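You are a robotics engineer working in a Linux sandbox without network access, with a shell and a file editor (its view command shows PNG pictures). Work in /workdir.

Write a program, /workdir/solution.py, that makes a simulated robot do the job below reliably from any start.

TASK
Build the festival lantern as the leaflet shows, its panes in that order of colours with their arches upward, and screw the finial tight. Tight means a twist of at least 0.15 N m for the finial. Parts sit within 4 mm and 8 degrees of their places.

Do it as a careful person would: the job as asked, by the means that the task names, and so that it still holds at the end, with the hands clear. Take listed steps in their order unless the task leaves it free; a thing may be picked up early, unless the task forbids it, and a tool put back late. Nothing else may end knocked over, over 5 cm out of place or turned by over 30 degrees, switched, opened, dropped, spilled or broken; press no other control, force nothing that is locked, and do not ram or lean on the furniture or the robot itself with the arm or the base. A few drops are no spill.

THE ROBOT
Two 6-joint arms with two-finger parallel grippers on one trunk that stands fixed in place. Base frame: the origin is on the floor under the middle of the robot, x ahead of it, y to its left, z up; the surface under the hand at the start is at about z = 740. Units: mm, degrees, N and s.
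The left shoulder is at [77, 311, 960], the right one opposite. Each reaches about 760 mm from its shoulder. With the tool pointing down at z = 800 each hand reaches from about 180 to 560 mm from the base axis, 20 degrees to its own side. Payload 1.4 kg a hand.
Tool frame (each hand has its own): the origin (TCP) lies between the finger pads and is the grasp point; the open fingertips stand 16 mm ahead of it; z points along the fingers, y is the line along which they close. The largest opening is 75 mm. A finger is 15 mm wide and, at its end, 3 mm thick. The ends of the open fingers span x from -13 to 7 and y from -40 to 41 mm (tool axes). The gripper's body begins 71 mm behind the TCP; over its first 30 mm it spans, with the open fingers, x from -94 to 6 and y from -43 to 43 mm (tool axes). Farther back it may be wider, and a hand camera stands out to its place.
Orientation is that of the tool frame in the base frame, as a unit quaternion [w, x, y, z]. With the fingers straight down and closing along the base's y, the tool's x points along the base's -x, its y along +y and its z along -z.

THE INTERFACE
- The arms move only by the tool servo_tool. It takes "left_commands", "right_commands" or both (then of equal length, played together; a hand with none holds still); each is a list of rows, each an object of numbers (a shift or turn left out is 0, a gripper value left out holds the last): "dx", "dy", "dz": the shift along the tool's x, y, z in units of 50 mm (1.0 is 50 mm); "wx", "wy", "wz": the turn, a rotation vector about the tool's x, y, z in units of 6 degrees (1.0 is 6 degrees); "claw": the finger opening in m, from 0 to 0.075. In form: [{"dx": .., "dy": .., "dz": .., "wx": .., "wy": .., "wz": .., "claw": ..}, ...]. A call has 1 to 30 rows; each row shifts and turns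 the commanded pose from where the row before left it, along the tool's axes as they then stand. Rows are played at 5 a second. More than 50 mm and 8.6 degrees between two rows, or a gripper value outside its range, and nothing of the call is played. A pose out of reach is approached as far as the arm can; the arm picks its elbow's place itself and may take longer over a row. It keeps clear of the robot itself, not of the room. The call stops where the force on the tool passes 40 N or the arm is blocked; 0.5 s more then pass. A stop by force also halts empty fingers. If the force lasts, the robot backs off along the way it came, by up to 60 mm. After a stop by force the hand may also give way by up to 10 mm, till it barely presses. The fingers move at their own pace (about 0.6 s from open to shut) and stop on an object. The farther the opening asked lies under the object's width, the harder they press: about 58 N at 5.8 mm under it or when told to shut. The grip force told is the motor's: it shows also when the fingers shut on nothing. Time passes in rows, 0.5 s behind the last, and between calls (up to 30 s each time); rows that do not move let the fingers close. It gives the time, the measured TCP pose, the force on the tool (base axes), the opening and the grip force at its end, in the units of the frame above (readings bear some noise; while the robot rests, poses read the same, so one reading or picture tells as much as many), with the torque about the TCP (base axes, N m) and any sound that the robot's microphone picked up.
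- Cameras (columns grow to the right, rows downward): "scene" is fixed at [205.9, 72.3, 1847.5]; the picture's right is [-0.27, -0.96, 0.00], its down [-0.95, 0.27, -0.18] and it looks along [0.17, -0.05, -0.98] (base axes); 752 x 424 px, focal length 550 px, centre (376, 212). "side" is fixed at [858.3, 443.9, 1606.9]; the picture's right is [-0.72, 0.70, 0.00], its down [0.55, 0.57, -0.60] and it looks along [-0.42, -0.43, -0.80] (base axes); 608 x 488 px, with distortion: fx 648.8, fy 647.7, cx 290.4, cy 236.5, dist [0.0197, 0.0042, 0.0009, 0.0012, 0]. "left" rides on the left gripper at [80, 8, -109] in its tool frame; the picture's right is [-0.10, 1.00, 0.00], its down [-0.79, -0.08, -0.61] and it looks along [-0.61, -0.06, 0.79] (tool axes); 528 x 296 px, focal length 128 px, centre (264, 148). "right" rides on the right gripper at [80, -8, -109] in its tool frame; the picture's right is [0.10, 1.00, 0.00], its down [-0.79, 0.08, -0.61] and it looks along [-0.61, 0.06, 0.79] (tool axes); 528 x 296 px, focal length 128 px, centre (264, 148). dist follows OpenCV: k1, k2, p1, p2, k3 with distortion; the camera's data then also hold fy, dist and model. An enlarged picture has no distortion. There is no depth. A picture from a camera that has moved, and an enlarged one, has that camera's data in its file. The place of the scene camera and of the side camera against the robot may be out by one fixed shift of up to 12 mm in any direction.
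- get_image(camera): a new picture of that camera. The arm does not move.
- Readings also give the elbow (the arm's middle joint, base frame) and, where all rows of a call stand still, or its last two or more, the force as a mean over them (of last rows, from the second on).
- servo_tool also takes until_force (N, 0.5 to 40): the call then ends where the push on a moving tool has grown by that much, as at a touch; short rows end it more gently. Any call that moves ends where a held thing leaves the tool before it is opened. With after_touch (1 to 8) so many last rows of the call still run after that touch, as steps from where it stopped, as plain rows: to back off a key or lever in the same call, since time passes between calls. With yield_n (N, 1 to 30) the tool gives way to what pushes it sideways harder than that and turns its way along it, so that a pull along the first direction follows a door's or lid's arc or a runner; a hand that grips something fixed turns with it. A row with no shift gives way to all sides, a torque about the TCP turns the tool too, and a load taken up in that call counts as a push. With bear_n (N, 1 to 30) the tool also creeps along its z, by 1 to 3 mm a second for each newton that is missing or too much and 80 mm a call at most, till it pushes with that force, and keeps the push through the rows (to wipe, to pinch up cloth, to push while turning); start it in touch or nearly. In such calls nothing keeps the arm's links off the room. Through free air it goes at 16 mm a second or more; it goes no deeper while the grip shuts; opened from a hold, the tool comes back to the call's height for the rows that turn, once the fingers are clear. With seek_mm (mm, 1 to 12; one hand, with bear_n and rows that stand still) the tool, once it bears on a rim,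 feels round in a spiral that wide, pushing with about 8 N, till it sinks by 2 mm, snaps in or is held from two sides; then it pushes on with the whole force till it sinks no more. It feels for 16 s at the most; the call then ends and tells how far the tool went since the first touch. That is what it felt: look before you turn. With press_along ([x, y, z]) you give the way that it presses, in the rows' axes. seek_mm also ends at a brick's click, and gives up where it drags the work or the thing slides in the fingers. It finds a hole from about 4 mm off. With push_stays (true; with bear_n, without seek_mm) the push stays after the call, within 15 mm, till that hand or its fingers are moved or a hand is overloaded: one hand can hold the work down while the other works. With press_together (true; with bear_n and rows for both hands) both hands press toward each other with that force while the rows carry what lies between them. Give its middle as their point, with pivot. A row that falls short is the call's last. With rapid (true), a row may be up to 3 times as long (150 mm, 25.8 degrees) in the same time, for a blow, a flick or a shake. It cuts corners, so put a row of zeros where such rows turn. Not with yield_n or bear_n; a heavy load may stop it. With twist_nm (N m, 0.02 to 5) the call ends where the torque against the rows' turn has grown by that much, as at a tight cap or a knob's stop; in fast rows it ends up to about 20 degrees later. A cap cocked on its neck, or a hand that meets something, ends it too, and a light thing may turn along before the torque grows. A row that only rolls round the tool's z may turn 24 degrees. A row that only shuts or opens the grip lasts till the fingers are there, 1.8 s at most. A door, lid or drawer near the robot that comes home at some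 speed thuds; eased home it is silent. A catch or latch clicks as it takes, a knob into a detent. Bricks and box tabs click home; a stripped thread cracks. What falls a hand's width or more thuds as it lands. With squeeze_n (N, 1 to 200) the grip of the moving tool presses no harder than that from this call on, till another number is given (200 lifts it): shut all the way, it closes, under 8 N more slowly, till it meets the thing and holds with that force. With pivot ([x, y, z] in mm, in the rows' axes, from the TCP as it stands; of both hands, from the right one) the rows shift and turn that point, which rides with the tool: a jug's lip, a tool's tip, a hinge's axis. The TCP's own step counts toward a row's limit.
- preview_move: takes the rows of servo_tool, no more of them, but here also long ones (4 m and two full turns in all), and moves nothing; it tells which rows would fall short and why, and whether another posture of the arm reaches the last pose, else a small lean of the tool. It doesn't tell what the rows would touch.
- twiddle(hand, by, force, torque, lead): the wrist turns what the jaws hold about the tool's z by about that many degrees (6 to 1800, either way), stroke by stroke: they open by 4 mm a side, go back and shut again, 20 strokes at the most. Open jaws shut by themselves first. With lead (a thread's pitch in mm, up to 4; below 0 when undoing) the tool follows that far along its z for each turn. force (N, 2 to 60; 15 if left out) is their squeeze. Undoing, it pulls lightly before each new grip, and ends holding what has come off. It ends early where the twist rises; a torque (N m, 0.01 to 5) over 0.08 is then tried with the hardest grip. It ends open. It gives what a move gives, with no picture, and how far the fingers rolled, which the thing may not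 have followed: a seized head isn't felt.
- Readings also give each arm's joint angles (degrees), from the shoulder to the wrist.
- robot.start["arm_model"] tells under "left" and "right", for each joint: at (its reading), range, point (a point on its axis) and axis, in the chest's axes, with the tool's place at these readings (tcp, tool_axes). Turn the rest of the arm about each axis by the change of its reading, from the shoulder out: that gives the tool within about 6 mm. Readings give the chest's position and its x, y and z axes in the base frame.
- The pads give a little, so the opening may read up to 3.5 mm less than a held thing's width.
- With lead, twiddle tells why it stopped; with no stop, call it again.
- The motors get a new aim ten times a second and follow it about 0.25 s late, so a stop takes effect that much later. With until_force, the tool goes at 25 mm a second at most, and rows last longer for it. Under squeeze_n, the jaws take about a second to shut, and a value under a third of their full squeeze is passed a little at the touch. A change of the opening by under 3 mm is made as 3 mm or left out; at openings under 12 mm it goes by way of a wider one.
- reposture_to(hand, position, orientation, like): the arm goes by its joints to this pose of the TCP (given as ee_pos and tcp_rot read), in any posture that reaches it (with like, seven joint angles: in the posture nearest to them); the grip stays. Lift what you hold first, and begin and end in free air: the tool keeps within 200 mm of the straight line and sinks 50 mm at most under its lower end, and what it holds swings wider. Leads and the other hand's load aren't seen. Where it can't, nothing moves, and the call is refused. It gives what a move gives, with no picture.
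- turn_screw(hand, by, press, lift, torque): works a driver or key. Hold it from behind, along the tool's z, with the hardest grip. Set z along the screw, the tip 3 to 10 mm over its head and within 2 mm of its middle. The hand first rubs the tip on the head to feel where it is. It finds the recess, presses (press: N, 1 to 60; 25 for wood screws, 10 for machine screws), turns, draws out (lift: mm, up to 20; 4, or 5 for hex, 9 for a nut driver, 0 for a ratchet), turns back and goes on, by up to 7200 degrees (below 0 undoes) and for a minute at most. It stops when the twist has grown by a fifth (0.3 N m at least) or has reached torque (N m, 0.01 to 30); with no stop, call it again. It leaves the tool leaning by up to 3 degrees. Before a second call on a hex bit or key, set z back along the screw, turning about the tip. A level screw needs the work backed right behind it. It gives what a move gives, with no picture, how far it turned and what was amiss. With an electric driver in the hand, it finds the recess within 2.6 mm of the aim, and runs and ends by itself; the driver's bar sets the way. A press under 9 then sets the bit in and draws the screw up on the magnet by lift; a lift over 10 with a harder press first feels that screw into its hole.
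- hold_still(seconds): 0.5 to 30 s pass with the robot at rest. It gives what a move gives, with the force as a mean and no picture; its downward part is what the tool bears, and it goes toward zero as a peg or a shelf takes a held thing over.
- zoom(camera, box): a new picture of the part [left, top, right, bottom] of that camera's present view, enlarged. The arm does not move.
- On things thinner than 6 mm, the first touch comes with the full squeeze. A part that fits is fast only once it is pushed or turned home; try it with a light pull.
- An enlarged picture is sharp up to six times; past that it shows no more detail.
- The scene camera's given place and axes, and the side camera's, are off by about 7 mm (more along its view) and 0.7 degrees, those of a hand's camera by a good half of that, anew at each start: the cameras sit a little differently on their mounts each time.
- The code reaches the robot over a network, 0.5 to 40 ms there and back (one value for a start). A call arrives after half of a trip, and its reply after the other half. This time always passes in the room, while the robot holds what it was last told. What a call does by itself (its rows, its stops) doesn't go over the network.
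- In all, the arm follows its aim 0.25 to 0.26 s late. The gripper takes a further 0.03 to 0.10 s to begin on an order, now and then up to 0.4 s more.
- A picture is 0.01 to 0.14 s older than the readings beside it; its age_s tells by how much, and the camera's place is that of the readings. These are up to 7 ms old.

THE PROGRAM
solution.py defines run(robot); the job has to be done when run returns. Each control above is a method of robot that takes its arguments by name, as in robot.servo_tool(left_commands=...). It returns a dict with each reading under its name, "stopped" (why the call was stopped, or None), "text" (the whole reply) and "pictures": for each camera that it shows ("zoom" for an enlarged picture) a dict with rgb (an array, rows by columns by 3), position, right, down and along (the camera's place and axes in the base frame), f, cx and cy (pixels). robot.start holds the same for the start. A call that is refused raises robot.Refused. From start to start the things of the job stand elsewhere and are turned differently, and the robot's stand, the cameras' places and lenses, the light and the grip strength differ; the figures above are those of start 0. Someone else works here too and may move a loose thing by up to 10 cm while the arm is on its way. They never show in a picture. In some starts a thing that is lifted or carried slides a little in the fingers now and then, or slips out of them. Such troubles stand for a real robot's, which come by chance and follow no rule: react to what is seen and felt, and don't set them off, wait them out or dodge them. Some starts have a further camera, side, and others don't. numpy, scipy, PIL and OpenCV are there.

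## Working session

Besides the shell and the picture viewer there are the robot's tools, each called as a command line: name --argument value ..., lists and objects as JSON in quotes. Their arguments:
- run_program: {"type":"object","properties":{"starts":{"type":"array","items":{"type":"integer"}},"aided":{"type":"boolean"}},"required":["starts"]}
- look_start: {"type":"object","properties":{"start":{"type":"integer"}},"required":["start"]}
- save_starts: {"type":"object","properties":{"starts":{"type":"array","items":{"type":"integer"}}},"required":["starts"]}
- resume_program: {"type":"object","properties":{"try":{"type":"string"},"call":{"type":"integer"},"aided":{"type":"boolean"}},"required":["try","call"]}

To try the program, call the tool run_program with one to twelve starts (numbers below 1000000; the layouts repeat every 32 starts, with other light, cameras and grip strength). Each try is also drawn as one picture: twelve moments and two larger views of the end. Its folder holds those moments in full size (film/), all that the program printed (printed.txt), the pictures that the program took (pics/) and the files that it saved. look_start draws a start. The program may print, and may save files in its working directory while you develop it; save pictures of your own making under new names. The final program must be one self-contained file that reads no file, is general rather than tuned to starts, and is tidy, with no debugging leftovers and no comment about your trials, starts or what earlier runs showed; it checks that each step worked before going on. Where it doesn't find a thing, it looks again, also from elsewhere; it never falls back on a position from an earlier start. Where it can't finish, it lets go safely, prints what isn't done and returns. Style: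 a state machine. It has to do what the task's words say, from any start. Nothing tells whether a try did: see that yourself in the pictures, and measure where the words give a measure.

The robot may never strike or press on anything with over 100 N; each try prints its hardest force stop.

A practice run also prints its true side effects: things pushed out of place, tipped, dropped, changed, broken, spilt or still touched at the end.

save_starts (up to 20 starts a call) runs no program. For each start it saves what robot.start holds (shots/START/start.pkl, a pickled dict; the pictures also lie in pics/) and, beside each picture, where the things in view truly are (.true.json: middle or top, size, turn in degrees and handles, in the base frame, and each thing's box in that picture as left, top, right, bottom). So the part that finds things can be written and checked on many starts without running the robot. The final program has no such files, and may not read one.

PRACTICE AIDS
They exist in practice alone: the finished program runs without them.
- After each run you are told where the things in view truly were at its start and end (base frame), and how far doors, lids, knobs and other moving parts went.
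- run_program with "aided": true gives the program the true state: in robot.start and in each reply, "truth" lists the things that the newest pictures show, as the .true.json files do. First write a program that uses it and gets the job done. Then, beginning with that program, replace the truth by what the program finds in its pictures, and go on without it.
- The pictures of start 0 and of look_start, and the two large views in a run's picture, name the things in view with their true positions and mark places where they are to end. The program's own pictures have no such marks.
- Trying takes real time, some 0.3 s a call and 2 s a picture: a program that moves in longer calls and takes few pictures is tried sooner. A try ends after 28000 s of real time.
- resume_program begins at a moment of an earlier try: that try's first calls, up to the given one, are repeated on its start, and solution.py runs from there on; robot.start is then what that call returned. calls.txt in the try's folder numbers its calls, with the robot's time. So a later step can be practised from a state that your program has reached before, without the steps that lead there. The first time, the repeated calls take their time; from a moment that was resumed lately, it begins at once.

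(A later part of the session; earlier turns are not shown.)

```bash
cd /workdir; cat src/k_job.py
```

```text
# ---------------------------------------------------------------------------- the job

class State(enum.Enum):
    SURVEY, CHOOSE, PLAN, FETCH, CARRY, FIT, RELEASE, CHECK, SCREW, RECOVER, SEARCH, FINISH, GIVE_UP, END = range(14)


@dataclasses.dataclass(eq=False)
class Step:
    """What the leaflet asks for at one spot, and the part that sits there."""
    name: str
    spot: Spot
    part: Part = None


def leaflet(room, shoulder):
    """The steps in the leaflet's order. Among pillars and among panes, those farthest from a shoulder come first."""
    def far_first(steps):
        return sorted(steps, key=lambda step: -norm(step.spot.T[:2, 3] - shoulder[:2]))

    base, kit = room.base, {part.name: part for part in room.parts}
    pillars = [Step('pillar', Spot(pose(polar(SOCKET_RADIUS, angle, FLOOR_Z)), 12, 0.2, base)) for angle in range(30, 360, 60)]
    panes = [Step(PANE_COLOURS[angle // 60 % 3], Spot(spun(angle, polar(SLOT_RADIUS, angle, FLOOR_Z)), 12, 0.4, base,
                                                      [[15 * UP, polar(aside, angle, 19)] for aside in (18, -18)]))
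             for angle in range(0, 360, 60)]
    return [Step('holder', Spot(pose(FLOOR_Z * UP), 4.4, 0.5, base)),
            Step('candle', Spot(pose(8 * UP), 8, 0.5, kit['holder'])),
            *far_first(pillars), *far_first(panes),
            Step('ring', Spot(pose(106 * UP), 16, 1.5, base)),
            Step('dome', Spot(pose(5 * UP), 7, 1.2, kit['ring'])),
            Step('bead', Spot(pose(68 * UP), 22, 0.4, kit['dome'])),
            Step('finial', Spot(pose(90 * UP), 0, 0.3, kit['dome']))]


class Job:
    LOOSE = ('dome', 'ring', 'candle', 'holder', 'bead', 'finial')
    PATIENCE = 9    # how many setbacks one step may have

    def __init__(self, robot):
        self.robot = robot
        self.arms = [Arm(robot, side) for side in ('left', 'right')]
        self.overhead = Eye(robot, 'scene')
        self.room = self.steps = self.step = self.part = self.arm = self.take = self.put = None
        self.setbacks = self.misfits = 0

    def run(self, state=State.SURVEY):
        while state is not State.END:
            try:
                state = getattr(self, state.name.lower())()
            except (Setback, self.robot.Refused) as setback:
                print(f'Setback: {setback}')
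                self.setbacks += 1
                state = State.END if state is State.GIVE_UP else State.RECOVER if self.setbacks <= self.PATIENCE else State.GIVE_UP

    # looking

    def observe(self, arm, focus, radius, parts=None, coarse=False, wobble=1.0):
        """Looks through a hand's camera, and corrects the poses of the hand and of some parts."""
        parts = parts or {}
        doubt = arm.doubt(wobble)
        scene = self.room.scene() + [arm.tool]
        marks = self.room.fixtures + [part for part in self.room.parts if part.steady and part not in parts]
        views = [arm.eye.look(), arm.eye.zoom(focus, radius)]
        pixels = math.sqrt(np.trace(doubt[:3, :3])) + 3 * math.sqrt(np.trace(doubt[3:, 3:]))
        Match(views[:1], scene, {arm.tool: doubt}, [each for each in (24, 16, 10, 6) if each < 3 * pixels] + [4], marks)
        if coarse:
            Match(views[1:], scene, parts, [20, 14, 9], list(parts), 4.0)
        base = self.room.base
        check = Match(views[:1], scene, {base: [1, 1, 0.01, 0.01, 0.01, 1]}, [4], [base])
        if check.support()[1] < 0.6:
            Match(views[:1], scene, {base: [15, 15, 0.01, 0.01, 0.01, 8]}, [24, 16, 10, 6, 4], [base])
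        match = Match(views, scene, {arm.tool: doubt, base: [0.5, 0.5, 0.01, 0.01, 0.01, 0.3], **parts}, [7, 5, 4], marks + list(parts))
        arm.learn(arm.tool.T, match.doubt(arm.tool))
        return views, match

    def calibrate(self, arm):
        """Finds where a hand's camera sits, from the fingertips, and gets a first idea of the arm's faults."""
        for place, tilt, swing in (((370, 200, 960), 25, 0), ((400, 130, 930), 35, 25), ((380, 200, 920), 15, -20)):
            self.travel(arm, self.posture(arm, place, tilt, swing), 50)
            if not arm.ready:
                self.observe(arm, arm.tool.T[:3, 3], 100)
                tips = Body('fingertips', arm.tool.solids[2::3], parent=arm.tool)
                view = arm.eye.zoom(carry(arm.tool.T, [-10, 0, 0]), 42)
                Match([view], self.room.scene() + [arm.tool], {arm.eye.body: [3.5, 3.5, 3.5, 0.35, 0.35, 0.35]},
                      [24, 16, 10, 6, 4], [tips], 3.0)
                arm.forget()
                arm.ready = True
            self.observe(arm, np.zeros(3), 110)

    def sight(self, part, shift):
        """Looks at a resting part that may be off by so much."""
        arm, eye = self.arm, self.arm.eye.body.world[:3, 3]
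        if part.steady:
            doubt = part.doubt((0.25, 0.25, 0.1), 0.6, about=np.zeros(3))
        elif not part.perched and abs(part.height_over_ground(part.T)) < 4:
            doubt = part.doubt((shift, shift, 0.25), 0.15 if shift < 3 and part.level() else 2 * shift, 2.5 * shift)
            part.land(eye)
        else:
            doubt = part.doubt((shift, shift, min(shift, 2) / 2), 2 * shift, 2.5 * shift)
        _, match = self.observe(arm, part.centre, part.radius + 22 + 3 * shift, {part: doubt}, shift >= 3)
        if not match.shows(part):
            raise Setback(f'the {part.name} is not where it was')

    def watch(self, wobble=1.0):
        """Looks at the part in the hand, and at what it goes onto. Gives its shift from its seat."""
        arm, part, bearer, before = self.arm, self.part, self.put.spot.parent, self.part.T
        parts = {part: part.doubt_in_hand(1.2)}
        if isinstance(bearer, Part) and norm(part.world[:3, 3] - self.put.seat[:3, 3]) < 60:
            parts[bearer] = bearer.doubt((0.5, 0.5, 0.1), 0.1)
        _, match = self.observe(arm, part.world[:3, 3], max(40, 0.8 * part.radius + 15), parts, wobble=wobble)
        if match.support(part)[1] < 0.6 or part.slide_from(before) > 2:
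            views, seen = [arm.eye.zoom(part.centre, part.radius + 25)], part.T
            poses = [PADS @ from_step([0, 0, 0, 0, angle, 0]) @ inverse(PADS) @ shifted(before, -down * arm.tool.T[2, :3])
                     for down in (0, 6) for angle in (0, -9, 9, -18, 18, -28, 28, -40, 40)]
            if not find_among(views, part, self.room.scene(part) + [arm.tool], [seen] + poses, lambda: part.doubt_in_hand(3)):
                raise Setback(f'the {part.name} is not to be seen in the hand')
            if part.slide_from(before) > 7:
                raise Setback(f'the {part.name} has slid in the fingers')
        return part.world[:3, 3] - self.put.seat[:3, 3]

    def lift(self):
        """How high the highest point of the held part's foot is over its seat."""
        height = self.watch(2)[2]
        return height + self.part.half_width * norm(self.part.world[:2, 2])

    def overview(self):
        for arm in self.arms:
            self.park(arm)
        self.overhead.look()
        return [self.overhead.zoom((-40, y, 20), 225) for y in (230, -60, -350)]

    # moving

    def posture(self, arm, place, tilt, swing=0):
        """The joint angles for a place in the robot's frame (on the arm's own side), with the hand tilted outward."""
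        place = np.multiply(place, [1, arm.outward, 1])
        rotation = turn([0, 0, heading(place - arm.linkage.root) - swing * arm.outward]) @ DOWN @ turn([0, -tilt, 0])
        return arm.linkage.solve(pose(place, rotation)) + arm.faults[:6]

    def travel(self, arm, joints, gap=None):
        arm.follow(route(self.room, arm, joints, arm.gap if gap is None else max(gap, arm.gap)), gap)

    def park(self, arm):
        joints = self.posture(arm, (190, 500, 1000), 0)
        if np.abs(joints - arm.joints).max() > 6:
            self.travel(arm, joints)

    def employ(self, arm):
        """Makes an arm the one that works."""
        for other in self.arms:
            if other is not arm:
                self.park(other)
        self.arm = arm
        if not arm.ready:
            self.calibrate(arm)

    def bring(self, shift, free=True):
        """Moves the held part to a shift from its seat. The hand turns only where that is worth it."""
        arm, goal = self.arm, shifted(self.put.seat, shift)
        if not free or apart(goal, self.part.world)[1] < 0.8:
            arm.glide(shifted(arm.tool.T, (goal - self.part.world)[:3, 3]), 4, free)
        else:
            arm.glide(goal @ inverse(self.part.T), 4, free)

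    def steer(self, shift, within):
        """Brings the held part to a shift from its seat, and corrects it by sight."""
        for _ in range(7):
            self.bring(shift)
            off = self.watch(2) - shift
            if norm(off[:2]) < within and abs(off[2]) < 2:
                break

    def restance(self, stance, spot, grip=None):
        stance = Planner(self.room, self.arms, self.part).stance(stance.arm, grip or stance.grip, spot)
        if not stance:
            raise Setback(f'the hand has no room for the {self.part.name}')
        return stance

    def source(self, part):
        """The spot that a part is taken from."""
        spot = self.step.spot
        if norm(part.world[:3, 3] - spot.world[:3, 3]) < spot.mouth + 5:
            return Spot(part.world, spot.mouth, ways=spot.ways if spot.slot else None)
        return Spot(part.world, 12 if part.name in PANE_COLOURS + ('pillar',) else 0)

    def holding(self):
        """The grip as it truly is."""
        return dataclasses.replace(self.put.grip, T=inverse(self.part.T))

    # the states

    def survey(self):
        eye, seen = self.overhead, self.overhead.body.T
        eye.body.T = inverse(find_board(eye.look(), 749)) @ seen
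        self.settle_board(seen)
        views = self.overview()
        Match([eye.wide], self.room.scene(), {eye.body: [25, 25, 25, 1.5, 1.5, 1.5]}, [14, 8, 5])
        Match(views, self.room.scene(), {eye.body: [10, 10, 10, 0.6, 0.6, 0.6]}, [6, 4])
        self.settle_board(seen)
        for T in PANE_STANDS:
            panes = [Part(colour, T, True) for colour in PANE_COLOURS]
            self.room.parts.append(max(panes, key=lambda pane: evidence(views[0], pane, self.room.fixtures)[0]))
        for name in self.LOOSE:
            part = Part(name)
            if not find_part(views, part, self.room.scene(), (-240, -620), (175, 440)):
                raise Setback(f'the {name} is not to be seen')
            self.room.parts.append(part)
        self.steps = leaflet(self.room, carry(self.arms[0].foot, self.arms[0].linkage.root))
        return State.CHOOSE

    def settle_board(self, seen):
        board = seen @ inverse(self.overhead.body.T)
        board = spun(heading(board[:3, 0]), board[:3, 3])
        self.room = Room(board)
        self.room.parts = [Part('pillar', T, True) for T in PILLAR_STANDS]
        for arm in self.arms:
            arm.board = board
            arm.locate()

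    def choose(self):
        step = next((step for step in self.steps if step.part is None), None)
        if step is not self.step:
            self.step, self.part, self.setbacks, self.misfits = step, None, 0, 0
            self.asides = itertools.cycle((0, 0, 1.2, -1.2, 2.2, -2.2))
        return State.PLAN if step else State.FINISH

    def plan(self):
        goal = self.step.spot
        if self.arm and self.arm.load:
            held = dataclasses.replace(self.put, grip=self.holding(), cost=0.0)
            _, _, put = Planner(self.room, self.arms, self.part).transfer([held], goal, self.misfits < 2)
            if not put:
                raise Setback(f'the {self.part.name} cannot be put anywhere as it is held')
            self.put = put
            return State.CARRY
        used = [step.part for step in self.steps]
        parts = [self.part] if self.part else [part for part in self.room.parts if part.name == self.step.name and part not in used]
        best = (np.inf, None, None)
        for part in sorted(parts, key=lambda part: part.T[0, 3] + 0.1 * part.T[1, 3])[:2]:
            planner = Planner(self.room, self.arms, part)
            plan = planner.transfer(planner.holds(self.source(part)), goal)
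            if plan[0] < best[0] - 1:
                best, self.part = plan, part
        if not best[1]:
            raise Setback(f'no hand can bring the {self.step.name} to its place')
        _, self.take, self.put = best
        self.misfits = 0
        return State.FETCH

    def fetch(self):
        arm, part, grip = self.take.arm, self.part, self.take.grip
        self.employ(arm)
        near = arm.joints_for(shifted(self.take.tool, self.take.back))
        above = raised(arm, near, 40)
        self.travel(arm, near if above is None else above, self.take.opening)
        self.sight(part, 5)
        self.sight(part, 2) if not part.steady else None
        take = self.take = self.restance(self.take, self.source(part))
        self.travel(arm, arm.joints_for(shifted(take.tool, take.back)))
        hold = take.likeness @ grip.T
        self.sight(part, 1.5)
        for _ in range(6):
            arm.glide(part.world @ hold)
            self.sight(part, 1)
            off = to_step(inverse(part.world @ hold) @ arm.tool.T)
            if abs(off[1]) < 0.8 and norm(off[:3]) < (1.1 if grip.short else 1.8):
                break
        arm.shut(grip.squeeze)
        if not arm.grips(grip.width):
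            arm.open(take.opening)
            arm.glide(shifted(arm.tool.T, take.back))
            raise Setback(f'the fingers have missed the {part.name}')
        nominal = inverse(PADS) @ inverse(hold)
        part.attach(arm.tool)
        slide = to_step(inverse(PADS) @ part.T @ inverse(nominal)) * [1, 0, 1, 0, 1, 0]
        part.T = PADS @ from_step(slide) @ nominal
        arm.load, part.steady, part.perched = part, False, False
        start = arm.tool.T
        for shift in take.way:
            arm.glide(shifted(start, shift), 5, shift is take.way[-1])
        self.watch()
        return State.CARRY

    def carry(self):
        put = self.put = self.restance(self.put, self.put.spot, self.holding())
        self.travel(self.arm, self.arm.joints_for(shifted(put.tool, put.way[-1])))
        self.watch()
        return State.FIT

    def fit(self):
        put, mouth = self.put, self.put.spot.mouth
        if put.spot.slot:
            self.steer(put.way[-1], 1.0)
        trial = max(mouth - 4, put.short)
        for _ in range(6):
            aside = next(self.asides) if mouth else 0
            sight = unit((self.part.world - self.arm.eye.body.world)[:3, 3] * [1, 1, 0])
            self.steer(put.way[0] + aside * sight, 0.9 if put.spot.parent or mouth else 3)
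            if not mouth:
                break
            self.bring(trial * UP + aside * sight, False)
            if self.lift() < (trial + mouth) / 2 + 0.4:
                break
        else:
            self.misfits += 1
            raise Setback(f'the {self.part.name} does not go in')
        if not put.short:
            self.bring(-1.8 * UP, False)
            if self.lift() > 2.8:
                self.misfits += 1
                raise Setback(f'the {self.part.name} does not go home')
        return State.RELEASE

    def straighten(self):
        """Stands a seated pillar upright, for one that is let go leaning rocks and may jump from its socket."""
        arm, part = self.arm, self.part
        for _ in range(6):
            seat, held = self.put.seat[:3, 3], carry(part.world, 70 * UP)
            part.attach(None)
            part.T = pose(seat, swing_onto(part.T[:3, 2], held - seat) @ part.T[:3, :3])
            self.observe(arm, part.centre, part.radius + 10, {part: part.doubt((0.25, 0.25, 0.15), 2, 0.1, np.zeros(3))}, wobble=2)
            lean = part.T[:3, 2] * [1, 1, 0]
            part.attach(arm.tool)
            if norm(lean) < math.radians(0.75):
                break
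            arm.glide(shifted(arm.tool.T, -70 * lean - 1.8 * UP), 4, False)

    def release(self):
        arm, part, put = self.arm, self.part, self.put
        if part.name == 'finial' and put.spot is self.step.spot:
            return State.SCREW
        if part.name == 'pillar' and put.spot.mouth:
            self.straighten()
        arm.load = None
        part.attach(None)
        part.T = put.spot.world @ put.likeness
        arm.open(put.opening)
        arm.glide(shifted(arm.tool.T, put.back), 8)
        return State.CHECK

    def check(self):
        arm, part, put = self.arm, self.part, self.put
        if not put.spot.mouth:
            self.sight(part, 4)
            return State.PLAN
        _, match = self.observe(arm, part.centre, part.radius + 20, {part: part.doubt((1, 1, 2), 4)}, wobble=3)
        far, angle = apart(put.seat, part.T)[0], angle_between(put.seat[:3, 2], part.T[:3, 2])
        if not match.shows(part) or far > 3.5 + put.spot.play or angle > 4:
            raise Setback(f'the {part.name} does not sit in its place')
        part.T, play = put.seat, put.spot.play
        self.observe(arm, part.centre, part.radius + 20, {part: part.doubt((play, play, 0.1), 0.15, 1, np.zeros(3))})
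        part.steady = True
        if put.spot is not self.step.spot:
            return State.PLAN
        part.attach(put.spot.parent)
        self.step.part = part
        return State.CHOOSE

    def screw(self):
        return State.END

    def recover(self):
        arm, part = self.arm, self.part
        if not self.steps:
            return State.SURVEY
        if not arm or not part:
            return State.CHOOSE
        if arm.load and not arm.grips(self.put.grip.width):
            arm.load = None
            part.attach(None)
            part.T = part.resting(part.centre, part.T[:3, :3])
        elif arm.load:
            off = part.world[:3, 3] - self.put.seat[:3, 3]
            if norm(off[:2]) < 10 and off[2] < self.put.way[-1][2]:
                start = shifted(arm.tool.T, -off[2] * UP)
                for shift in self.put.way:
                    arm.glide(shifted(start, shift), 5, False)
            return State.PLAN
        return State.SEARCH

    def search(self):
        arm, part = self.arm, self.part
        others, last = self.room.scene(part), part.T
        part.steady = False
        views, _ = self.observe(arm, part.centre, part.radius + 35)
        poses = [pose(last[:3, 3] + up * UP, turn(polar(lean, angle)) @ last[:3, :3])
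                 for up, lean in ((0, 0), (8, 0), (3, 9), (5, 18)) for angle in range(0, 360, 45 if lean else 360)]
        if find_among(views[1:], part, others + [arm.tool], poses, lambda: part.doubt((3, 3, 1.5), 6)):
            part.perched = True
            return State.PLAN
        part.T, part.perched = last, False
        if find_part(self.overview(), part, others, (-240, -620), (175, 440)):
            return State.PLAN
        raise Setback(f'the {part.name} is not to be seen')

    def finish(self):
        for arm in self.arms:
            self.park(arm)
        return State.END

    def give_up(self):
        print('Not done:', ', '.join(step.name for step in self.steps or [] if step.part is None))
        return State.END


def run(robot):
    Job(robot).run()
```

```bash
cd /workdir; cat src/a_head.py src/b_geom.py src/c_solids.py src/d_vision.py | cut -c1-200
```

```text
"""Builds the festival lantern: holder, candle, pillars, panes, roof ring, dome, bead, finial.

Every part has a small solid model. The models are matched to the edges in the pictures, which
tells where the hands, the board and the parts truly are. A planner picks hand, grip and way for
each part, and a state machine fetches, fits and checks the parts in the leaflet's order.

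Lengths are in mm and angles in degrees, unless a name says otherwise. Poses are 4 x 4 matrices.
The world frame is the board's: its origin is on the mat under the middle of the lantern.
"""
import dataclasses
import enum
import functools
import itertools
import math

import cv2
import numpy as np
from scipy.spatial import ConvexHull
from scipy.spatial.transform import Rotation


# ---------------------------------------------------------------------------- poses

UP = np.array([0.0, 0.0, 1.0])


def unit(v):
    v = np.asarray(v, float)
    return v / (np.linalg.norm(v, axis=-1, keepdims=True) + 1e-12)


def norm(v):
    return float(np.linalg.norm(v))


def turn(vector):
    """Rotation matrix of a rotation vector in degrees."""
    return cv2.Rodrigues(np.radians(np.asarray(vector, float)))[0]


def turn_vector(matrix):
    return np.degrees(Rotation.from_matrix(matrix).as_rotvec())


def squared(matrix):
    """The rotation matrix nearest to a rounded one."""
    u, _, v = np.linalg.svd(np.asarray(matrix, float))
    return u @ v


def pose(place=(0, 0, 0), rotation=None):
    result = np.eye(4)
    result[:3, 3] = place
    if rotation is not None:
        result[:3, :3] = rotation
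    return result


def spun(degrees, place=(0, 0, 0)):
    return pose(place, turn([0, 0, degrees]))


def inverse(T):
    return pose(-T[:3, :3].T @ T[:3, 3], T[:3, :3].T)


def carry(T, points):
    return np.asarray(points, float) @ T[:3, :3].T + T[:3, 3]


def shifted(T, by):
    return pose(T[:3, 3] + by, T[:3, :3])


def from_step(step):
    return pose(step[:3], turn(step[3:]))


def to_step(T):
    return np.r_[T[:3, 3], turn_vector(T[:3, :3])]


def scatter(T, deviations):
    """The covariance of a body's pose whose steps have these deviations in a frame T of that body."""
    lever = np.kron(np.eye(2), T[:3, :3])
    lever[:3, 3:] = np.radians(np.cross(T[:3, 3], T[:3, :3].T).T)
    return lever @ np.diag(np.square(deviations)) @ lever.T


def between(A, B, share):
    swing = turn_vector(A[:3, :3].T @ B[:3, :3])
    return pose(A[:3, 3] + share * (B[:3, 3] - A[:3, 3]), A[:3, :3] @ turn(share * swing))


def apart(A, B):
    """Distance and angle between two poses."""
    step = to_step(inverse(A) @ B)
    return norm(step[:3]), norm(step[3:])


def angle_between(a, b):
    return math.degrees(math.atan2(norm(np.cross(a, b)), float(np.dot(a, b))))


def swing_onto(a, b):
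    """The shortest rotation that takes direction a to direction b."""
    axis = np.cross(a, b)
    if norm(axis) < 1e-9:
        axis = np.cross(a, [0.3, 0.5, 0.8])
    return turn(unit(axis) * angle_between(a, b))


def heading(v):
    return math.degrees(math.atan2(v[1], v[0]))


def polar(radius, degrees, z=0.0):
    return np.array([radius * math.cos(math.radians(degrees)), radius * math.sin(math.radians(degrees)), z])


def wrap(degrees, period=360.0):
    return (degrees + period / 2) % period - period / 2


# ---------------------------------------------------------------------------- solids

def spread(counts, first=0.5):
    """For so many samples on each of several curves: each sample's curve and its share of the way along it."""
    i = np.repeat(np.arange(len(counts)), counts)
    return i, (np.arange(len(i)) - (np.cumsum(counts) - counts)[i] + first) / counts[i]


def rings(circles, spacing):
    """Points round level circles, each given as (x, y, z, radius)."""
    i, share = spread(np.ceil(2 * math.pi * circles[:, 3] / spacing + 0.1).astype(int))
    return circles[i, :3] + circles[i, 3:] * np.c_[np.cos(2 * math.pi * share), np.sin(2 * math.pi * share), 0 * share]


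class Lathe:
    """A solid of revolution about z. Each row of the profile is (radius, z, material up to the next row)."""

    def __init__(self, profile, at=(0, 0, 0)):
        self.at = np.array(at, float)
        self.r = np.array([row[0] for row in profile], float)
        self.z = np.array([row[1] for row in profile], float)
        for i in range(1, len(self.z)):
            if abs(self.z[i] - self.z[i - 1]) < 1e-3:
                self.z[i] = self.z[i - 1] + 1e-3
        self.material = np.array([MATERIAL[row[2]] for row in profile[:-1]])
        self.slope = np.diff(self.r) / np.diff(self.z)
        self.middle = self.at + [0, 0, (self.z.min() + self.z.max()) / 2]
        self.reach = math.hypot(self.r.max(), np.ptp(self.z) / 2)
        rims = self.r > 0.2
        self.circles = np.c_[self.at + np.outer(self.z[rims], UP), self.r[rims]]

    def lines(self, eye):
        """The outlines of the side faces as seen from eye."""
        eye = eye - self.at
        far = math.hypot(eye[0], eye[1]) + 1e-9
        cosine = (self.r[:-1] + self.slope * (eye[2] - self.z[:-1])) / far
        i = np.flatnonzero(np.abs(cosine) < 1)
        half = np.arccos(cosine[i])
        around = math.atan2(eye[1], eye[0]) + np.r_[half, -half]
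        i = np.r_[i, i]
        ends = [np.c_[self.r[k] * np.cos(around), self.r[k] * np.sin(around), self.z[k]] for k in (i, i + 1)]
        return np.stack(ends, 1) + self.at

    def skin(self, spacing):
        """Points all over the surface."""
        i, share = spread(np.ceil(np.hypot(np.diff(self.r), np.diff(self.z)) / spacing).astype(int), 0.0)
        r, z = (np.r_[each[i] + share * np.diff(each)[i], each[-1]] for each in (self.r, self.z))
        return rings(np.c_[self.at + np.outer(z, UP), r], spacing)

    def hit(self, eye, rays):
        """Distance and material of the first face that each ray meets."""
        eye = eye - self.at
        start = -rays @ eye
        o = eye + start[:, None] * rays
        dz, oz = rays[:, 2:], o[:, 2:]
        radius = self.r[:-1] + self.slope * (oz - self.z[:-1])
        a = (rays[:, :2] ** 2).sum(1)[:, None] - (self.slope * dz) ** 2
        b = (o[:, :2] * rays[:, :2]).sum(1)[:, None] - radius * self.slope * dz
        c = (o[:, :2] ** 2).sum(1)[:, None] - radius ** 2
        with np.errstate(invalid='ignore', divide='ignore'):
            root = np.sqrt(b * b - a * c)
            t = np.stack([(-b - root) / a, (-b + root) / a])
            share = (oz + t * dz - self.z[:-1]) / np.diff(self.z)
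            t = t + start[:, None]
            t = np.where((share >= 0) & (share <= 1) & (t > 0), t, np.inf).min(0)
        return t.min(1), self.material[t.argmin(1)]


class Hull:
    """A convex solid, with round holes (x, y, radius) right through it along z."""

    def __init__(self, points, material, faces=(), holes=()):
        """faces lists (direction, material) for faces that differ from the rest."""
        points = np.array(points, float)
        hull = ConvexHull(points)
        _, first, face = np.unique(np.round(hull.equations, 4) + 0.0, axis=0, return_index=True, return_inverse=True)
        self.planes = hull.equations[first]
        self.corners, self.triangles = points[hull.vertices], points[hull.simplices]
        self.material = np.full(len(first), MATERIAL[material])
        for direction, name in faces:
            self.material[self.planes[:, :3] @ unit(direction) > 0.99] = MATERIAL[name]
        pairs = {tuple(sorted(np.delete(corners, k)))
                 for i, corners in enumerate(hull.simplices) for k in range(3)
                 if face[i] != face[hull.neighbors[i, k]]}
        self.edges = points[np.array(sorted(pairs))]
        self.middle = (points.min(0) + points.max(0)) / 2
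        self.reach = np.linalg.norm(points - self.middle, axis=1).max()
        self.holes = holes
        self.circles = np.array([[x, y, z, r] for x, y, r in holes
                                 for z in (points[:, 2].min(), points[:, 2].max())]).reshape(-1, 4)

    def lines(self, eye):
        return self.edges

    def skin(self, spacing):
        """Points along all edges, and fewer over the faces."""
        def along(starts, ends, step):
            i, share = spread(np.ceil(np.linalg.norm(ends - starts, axis=1) / step + 1e-6).astype(int), 0.0)
            return i, starts[i] + share[:, None] * (ends - starts)[i]

        i, feet = along(self.triangles[:, 0], self.triangles[:, 1], 2 * spacing)
        faces = along(feet, self.triangles[i, 2], 2 * spacing)[1]
        faces = faces[np.unique(np.round(faces / (2 * spacing)), axis=0, return_index=True)[1]]
        for x, y, r in self.holes:
            faces = faces[np.hypot(faces[:, 0] - x, faces[:, 1] - y) > r]
        return np.r_[self.corners, along(self.edges[:, 0], self.edges[:, 1], spacing)[1], faces, rings(self.circles, spacing)]

    def hit(self, eye, rays):
        towards = rays @ self.planes[:, :3].T
        with np.errstate(invalid='ignore', divide='ignore'):
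            t = -(self.planes[:, :3] @ eye + self.planes[:, 3]) / towards
        entries = np.where(towards < 0, t, -np.inf)
        enter, leave = entries.max(1), np.where(towards > 0, t, np.inf).min(1)
        material = self.material[entries.argmax(1)]
        for x, y, r in self.holes:
            o = eye[:2] - [x, y]
            a, b = (rays[:, :2] ** 2).sum(1) + 1e-12, rays[:, :2] @ o
            root = np.sqrt(np.maximum(b * b - a * (o @ o - r * r), 0))
            inside = (enter > (-b - root) / a) & (enter < (-b + root) / a)
            enter = np.where(inside, (-b + root) / a, enter)
            material = np.where(inside, MATERIAL['bore' if r < 10 else 'wood side'], material)
        return np.where((enter < leave) & (enter > 0), enter, np.inf), material


def box(low, high):
    return np.array(list(itertools.product(*zip(low, high))), float)


def hexagon(apothem, z):
    return [polar(apothem / math.cos(math.pi / 6), 30 + 60 * k, z) for k in range(6)]


class Body:
    """Something with a pose, given in its parent's frame, and with solids that show in pictures."""

    blur = 0.0      # by what share its size in a picture may differ from the model's

    def __init__(self, name, solids=(), T=None, parent=None):
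        self.name, self.solids, self.parent = name, list(solids), parent
        self.T = np.eye(4) if T is None else T

    @property
    def world(self):
        return self.T if self.parent is None else self.parent.world @ self.T

    def rides_on(self, other):
        return self is other or (self.parent is not None and self.parent.rides_on(other))

    def attach(self, parent):
        world = self.world
        self.parent = parent
        self.T = world if parent is None else inverse(parent.world) @ world


# ---------------------------------------------------------------------------- matching models to pictures

class View:
    """A picture, and the body that stands for its camera (x right, y down, z along the view)."""

    def __init__(self, picture, camera, balance):
        self.rgb, self.camera, self.balance = picture['rgb'], camera, balance
        self.f, self.centre = float(picture['f']), np.array([picture['cx'], picture['cy']], float) - 0.5
        self.size = np.array(self.rgb.shape[1::-1])
        self.smooth = cv2.GaussianBlur(self.rgb.astype(np.float32), (0, 0), 0.6)

    def project(self, points):
        local = carry(inverse(self.camera.world), points)
        return self.centre + self.f * local[..., :2] / np.maximum(local[..., 2:], 1e-3)

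    def rays(self, pixels):
        flat = (np.asarray(pixels, float) - self.centre) / self.f
        return unit(np.concatenate([flat, np.ones_like(flat[..., :1])], -1)) @ self.camera.world[:3, :3].T

    def on_level(self, pixels, z):
        """The points at height z that show at these pixels."""
        eye, rays = self.camera.world[:3, 3], self.rays(pixels)
        return eye + rays * ((z - eye[2]) / np.minimum(rays[..., 2:], -1e-6))

    def inside(self, pixels, border=0.0):
        return ((pixels >= border) & (pixels <= self.size - 1 - border)).all(-1)

    def sample(self, pixels):
        pixels = pixels.astype(np.float32)
        return cv2.remap(self.smooth, pixels[..., 0], pixels[..., 1], cv2.INTER_LINEAR, borderMode=cv2.BORDER_REPLICATE)

    def colour(self, pixels):
        return colour_of(self.sample(pixels)) - self.balance

    def cast(self, bodies, pixels):
        """Distance, material and body number of what the models show at these pixels."""
        eye, rays = self.camera.world[:3, 3], self.rays(pixels)
        depth, material, owner = np.full(len(rays), np.inf), np.zeros(len(rays), int), np.full(len(rays), -1)
        for number, body in enumerate(bodies):
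            T = body.world
            local_eye, local_rays = (eye - T[:3, 3]) @ T[:3, :3], rays @ T[:3, :3]
            for solid in body.solids:
                to_middle = solid.middle - local_eye
                beyond = to_middle @ to_middle - solid.reach ** 2
                i = np.flatnonzero(local_rays @ to_middle > (math.sqrt(beyond) if beyond > 0 else -np.inf))
                if len(i):
                    t, face = solid.hit(local_eye, local_rays[i])
                    nearer = t < depth[i]
                    i = i[nearer]
                    depth[i], material[i], owner[i] = t[nearer], face[nearer], number
        return depth, material, owner

    def outline(self, body, spacing):
        """Points along all edges of a body, about spacing pixels apart, and their directions, in its own frame."""
        eye = carry(inverse(body.world), self.camera.world[:3, 3])
        lines = np.concatenate([solid.lines(eye) for solid in body.solids])
        a, along = lines[:, 0] - eye, unit(lines[:, 1] - lines[:, 0])
        start = (a * along).sum(1)
        far = np.linalg.norm(a - start[:, None] * along, axis=1) + 1e-6
        first = np.arctan2(start, far)
        sweep = np.arctan2(start + np.linalg.norm(lines[:, 1] - lines[:, 0], axis=1), far) - first
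        i, share = spread(np.round(sweep * self.f / spacing).astype(int))
        points = [lines[i, 0] + along[i] * (far[i] * np.tan(first[i] + share * sweep[i]) - start[i])[:, None]]
        directions = [along[i]]
        circles = np.concatenate([solid.circles for solid in body.solids])
        size = circles[:, 3] * self.f / np.linalg.norm(circles[:, :3] - eye, axis=1)
        i, share = spread(np.minimum(np.round(2 * math.pi * size / spacing), 200).astype(int))
        cosine, sine = np.cos(2 * math.pi * share), np.sin(2 * math.pi * share)
        points.append(circles[i, :3] + circles[i, 3:] * np.c_[cosine, sine, 0 * sine])
        directions.append(np.c_[-sine, cosine, 0 * sine])
        return np.concatenate(points), np.concatenate(directions)


class Edges:
    """The places where a body's model shows a change of material in a view, and where the picture shows it."""

    REACH = 8

    def __init__(self, view, body, scene, search, spacing):
        self.view, self.body = view, body
        local, directions = view.outline(body, spacing)
        T, eye = body.world, view.camera.world[:3, 3]
        points = carry(T, local)
        pixels = view.project(points)
        i = np.flatnonzero(view.inside(pixels, 3))
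        along = unit(view.project(points[i] + 0.01 * directions[i] @ T[:3, :3].T) - pixels[i])
        normal = along[:, ::-1] * [1, -1]
        depth, sides, _ = view.cast(scene, np.r_[pixels[i] - 0.004 * normal, pixels[i] + 0.004 * normal])
        depth, sides = depth.reshape(2, -1), sides.reshape(2, -1)
        keep = (np.abs(depth.min(0) - np.linalg.norm(points[i] - eye, axis=1)) < 1.2) & DISTINCT[sides[0], sides[1]]
        i, normal, sides = i[keep], normal[keep], sides[:, keep]
        step = max(0.75, search / self.REACH)
        clear = view.cast(scene, np.r_[pixels[i] - 2.6 * step * normal, pixels[i] + 2.6 * step * normal])[1]
        keep = ~DISTINCT[clear.reshape(2, -1), sides].any(0)
        self.index, self.normal, self.sides = i[keep], normal[keep], sides[:, keep]
        self.local, self.found, self.weight = local[self.index], pixels[self.index], np.zeros(len(self.index))
        self.swelling = body.blur * ((self.found - view.project(carry(T, body.solids[0].middle))) * self.normal).sum(1)
        if len(self.index):
            self.search(step, search)

    def search(self, step, search):
        """Finds the step from the one material to the other across each edge, then its steepest place."""
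        half = 3
        offsets = np.arange(-self.REACH - half, self.REACH + half + 1) * step
        colour = self.view.colour(self.found[:, None] + offsets[:, None] * self.normal[:, None])
        votes = vote(colour, self.sides[1][:, None], self.sides[0][:, None])
        count = len(offsets) - 2 * half
        score = sum(votes[:, half + k:half + k + count] - votes[:, half - k:half - k + count] for k in (1, 2, 3)) / 6
        offsets = offsets[half:-half]
        best = (score - 0.25 * (offsets / search) ** 2).argmax(1)
        self.weight = np.clip((score[np.arange(len(best)), best] - 0.25) / 0.4, 0, 1)
        fine = offsets[best, None] + np.linspace(-3, 3, 13) * step
        rgb = self.view.sample(self.found[:, None] + fine[..., None] * self.normal[:, None])
        change = unit(rgb[:, -3:].mean(1) - rgb[:, :3].mean(1))
        slope = np.maximum(np.einsum('nkc,nc->nk', np.diff(rgb, axis=1), change), 0) ** 2 + 1e-9
        offset = (slope * (fine[:, 1:] + fine[:, :-1]) / 2).sum(1) / slope.sum(1)
        self.found = self.found + offset[:, None] * self.normal

    def misses(self):
        """How far, in pixels, the picture's edges lie from the model's."""
        return ((self.found - self.view.project(carry(self.body.world, self.local))) * self.normal).sum(1)

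    def jacobian(self, free):
        """How the model's edges move for steps of the free bodies, each in its own frame."""
        C, points = self.view.camera.world, carry(self.body.world, self.local)
        seen = carry(inverse(C), points)
        pull = np.c_[self.normal, -(self.normal * seen[:, :2]).sum(1) / seen[:, 2]] * self.view.f / seen[:, 2:]
        pull = pull @ C[:3, :3].T
        columns = []
        for body in free:
            sign, T = self.body.rides_on(body) - self.view.camera.rides_on(body), body.world
            lever = np.cross(points - T[:3, 3], pull) * math.pi / 180
            columns.append(sign * np.c_[pull @ T[:3, :3], lever @ T[:3, :3]])
        return np.concatenate(columns, 1)


class Match:
    """Moves some bodies till the models' edges lie on the pictures' edges.

    free maps each body that may move to how far it may be off: six deviations in its own frame, or a covariance.
    """

    EDGE_NOISE = 1.0

    def __init__(self, views, scene, free, searches, use=None, spacing=5.0):
        self.free = list(free)
        self.start = [body.T.copy() for body in self.free]
        self.prior = np.zeros((6 * len(free), 6 * len(free)))
        for k, doubt in enumerate(free.values()):
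            doubt = np.asarray(doubt, float)
            self.prior[6 * k:6 * k + 6, 6 * k:6 * k + 6] = np.linalg.inv(np.diag(doubt ** 2) if doubt.ndim == 1 else doubt)
        self.covariance = np.linalg.inv(self.prior)
        for search in searches:
            self.edges = [Edges(view, body, scene, search, spacing) for view in views for body in use or scene
                          if body.solids and any(body.rides_on(f) != view.camera.rides_on(f) for f in free)]
            self.edges = [edges for edges in self.edges if len(edges.index)]
            for tolerance in (0.5, 0.3, 0.2, 0.2):
                self.improve(max(0.7, tolerance * search), max(1.0, search / 4))

    def improve(self, tolerance, coarseness):
        drift = np.concatenate([to_step(inverse(start) @ body.T) for start, body in zip(self.start, self.free)])
        normal, pull = self.prior.copy(), -self.prior @ drift
        for edges in self.edges:
            misses, jacobian = edges.misses(), edges.jacobian(self.free)
            weight = edges.weight / (1 + (misses / tolerance) ** 2) ** 2 / (self.EDGE_NOISE * coarseness) ** 2
            terms = np.c_[jacobian, misses]
            sums, size = terms.T @ (terms * weight[:, None]), (weight * edges.swelling) @ terms
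            sums -= np.outer(size, size) / (1 + weight @ edges.swelling ** 2)   # a wrong size tells nothing
            normal += sums[:-1, :-1]
            pull += sums[:-1, -1]
        self.covariance = np.linalg.inv(normal)
        for body, step in zip(self.free, (self.covariance @ pull).reshape(-1, 6)):
            body.T = body.T @ from_step(step)

    def doubt(self, body):
        k = 6 * self.free.index(body)
        return self.covariance[k:k + 6, k:k + 6]

    def support(self, body=None, within=1.5):
        """How many edge points (of a body, or of all) the pictures bear out, and what share of them that is."""
        chosen = [edges for edges in self.edges if body is None or edges.body is body]
        good = sum(float((edges.weight * (np.abs(edges.misses()) < within)).sum()) for edges in chosen)
        return good, good / max(1, sum(len(edges.index) for edges in chosen))


    def shows(self, body):
        count, share = self.support(body)
        return count > 8 and share > 0.42
```

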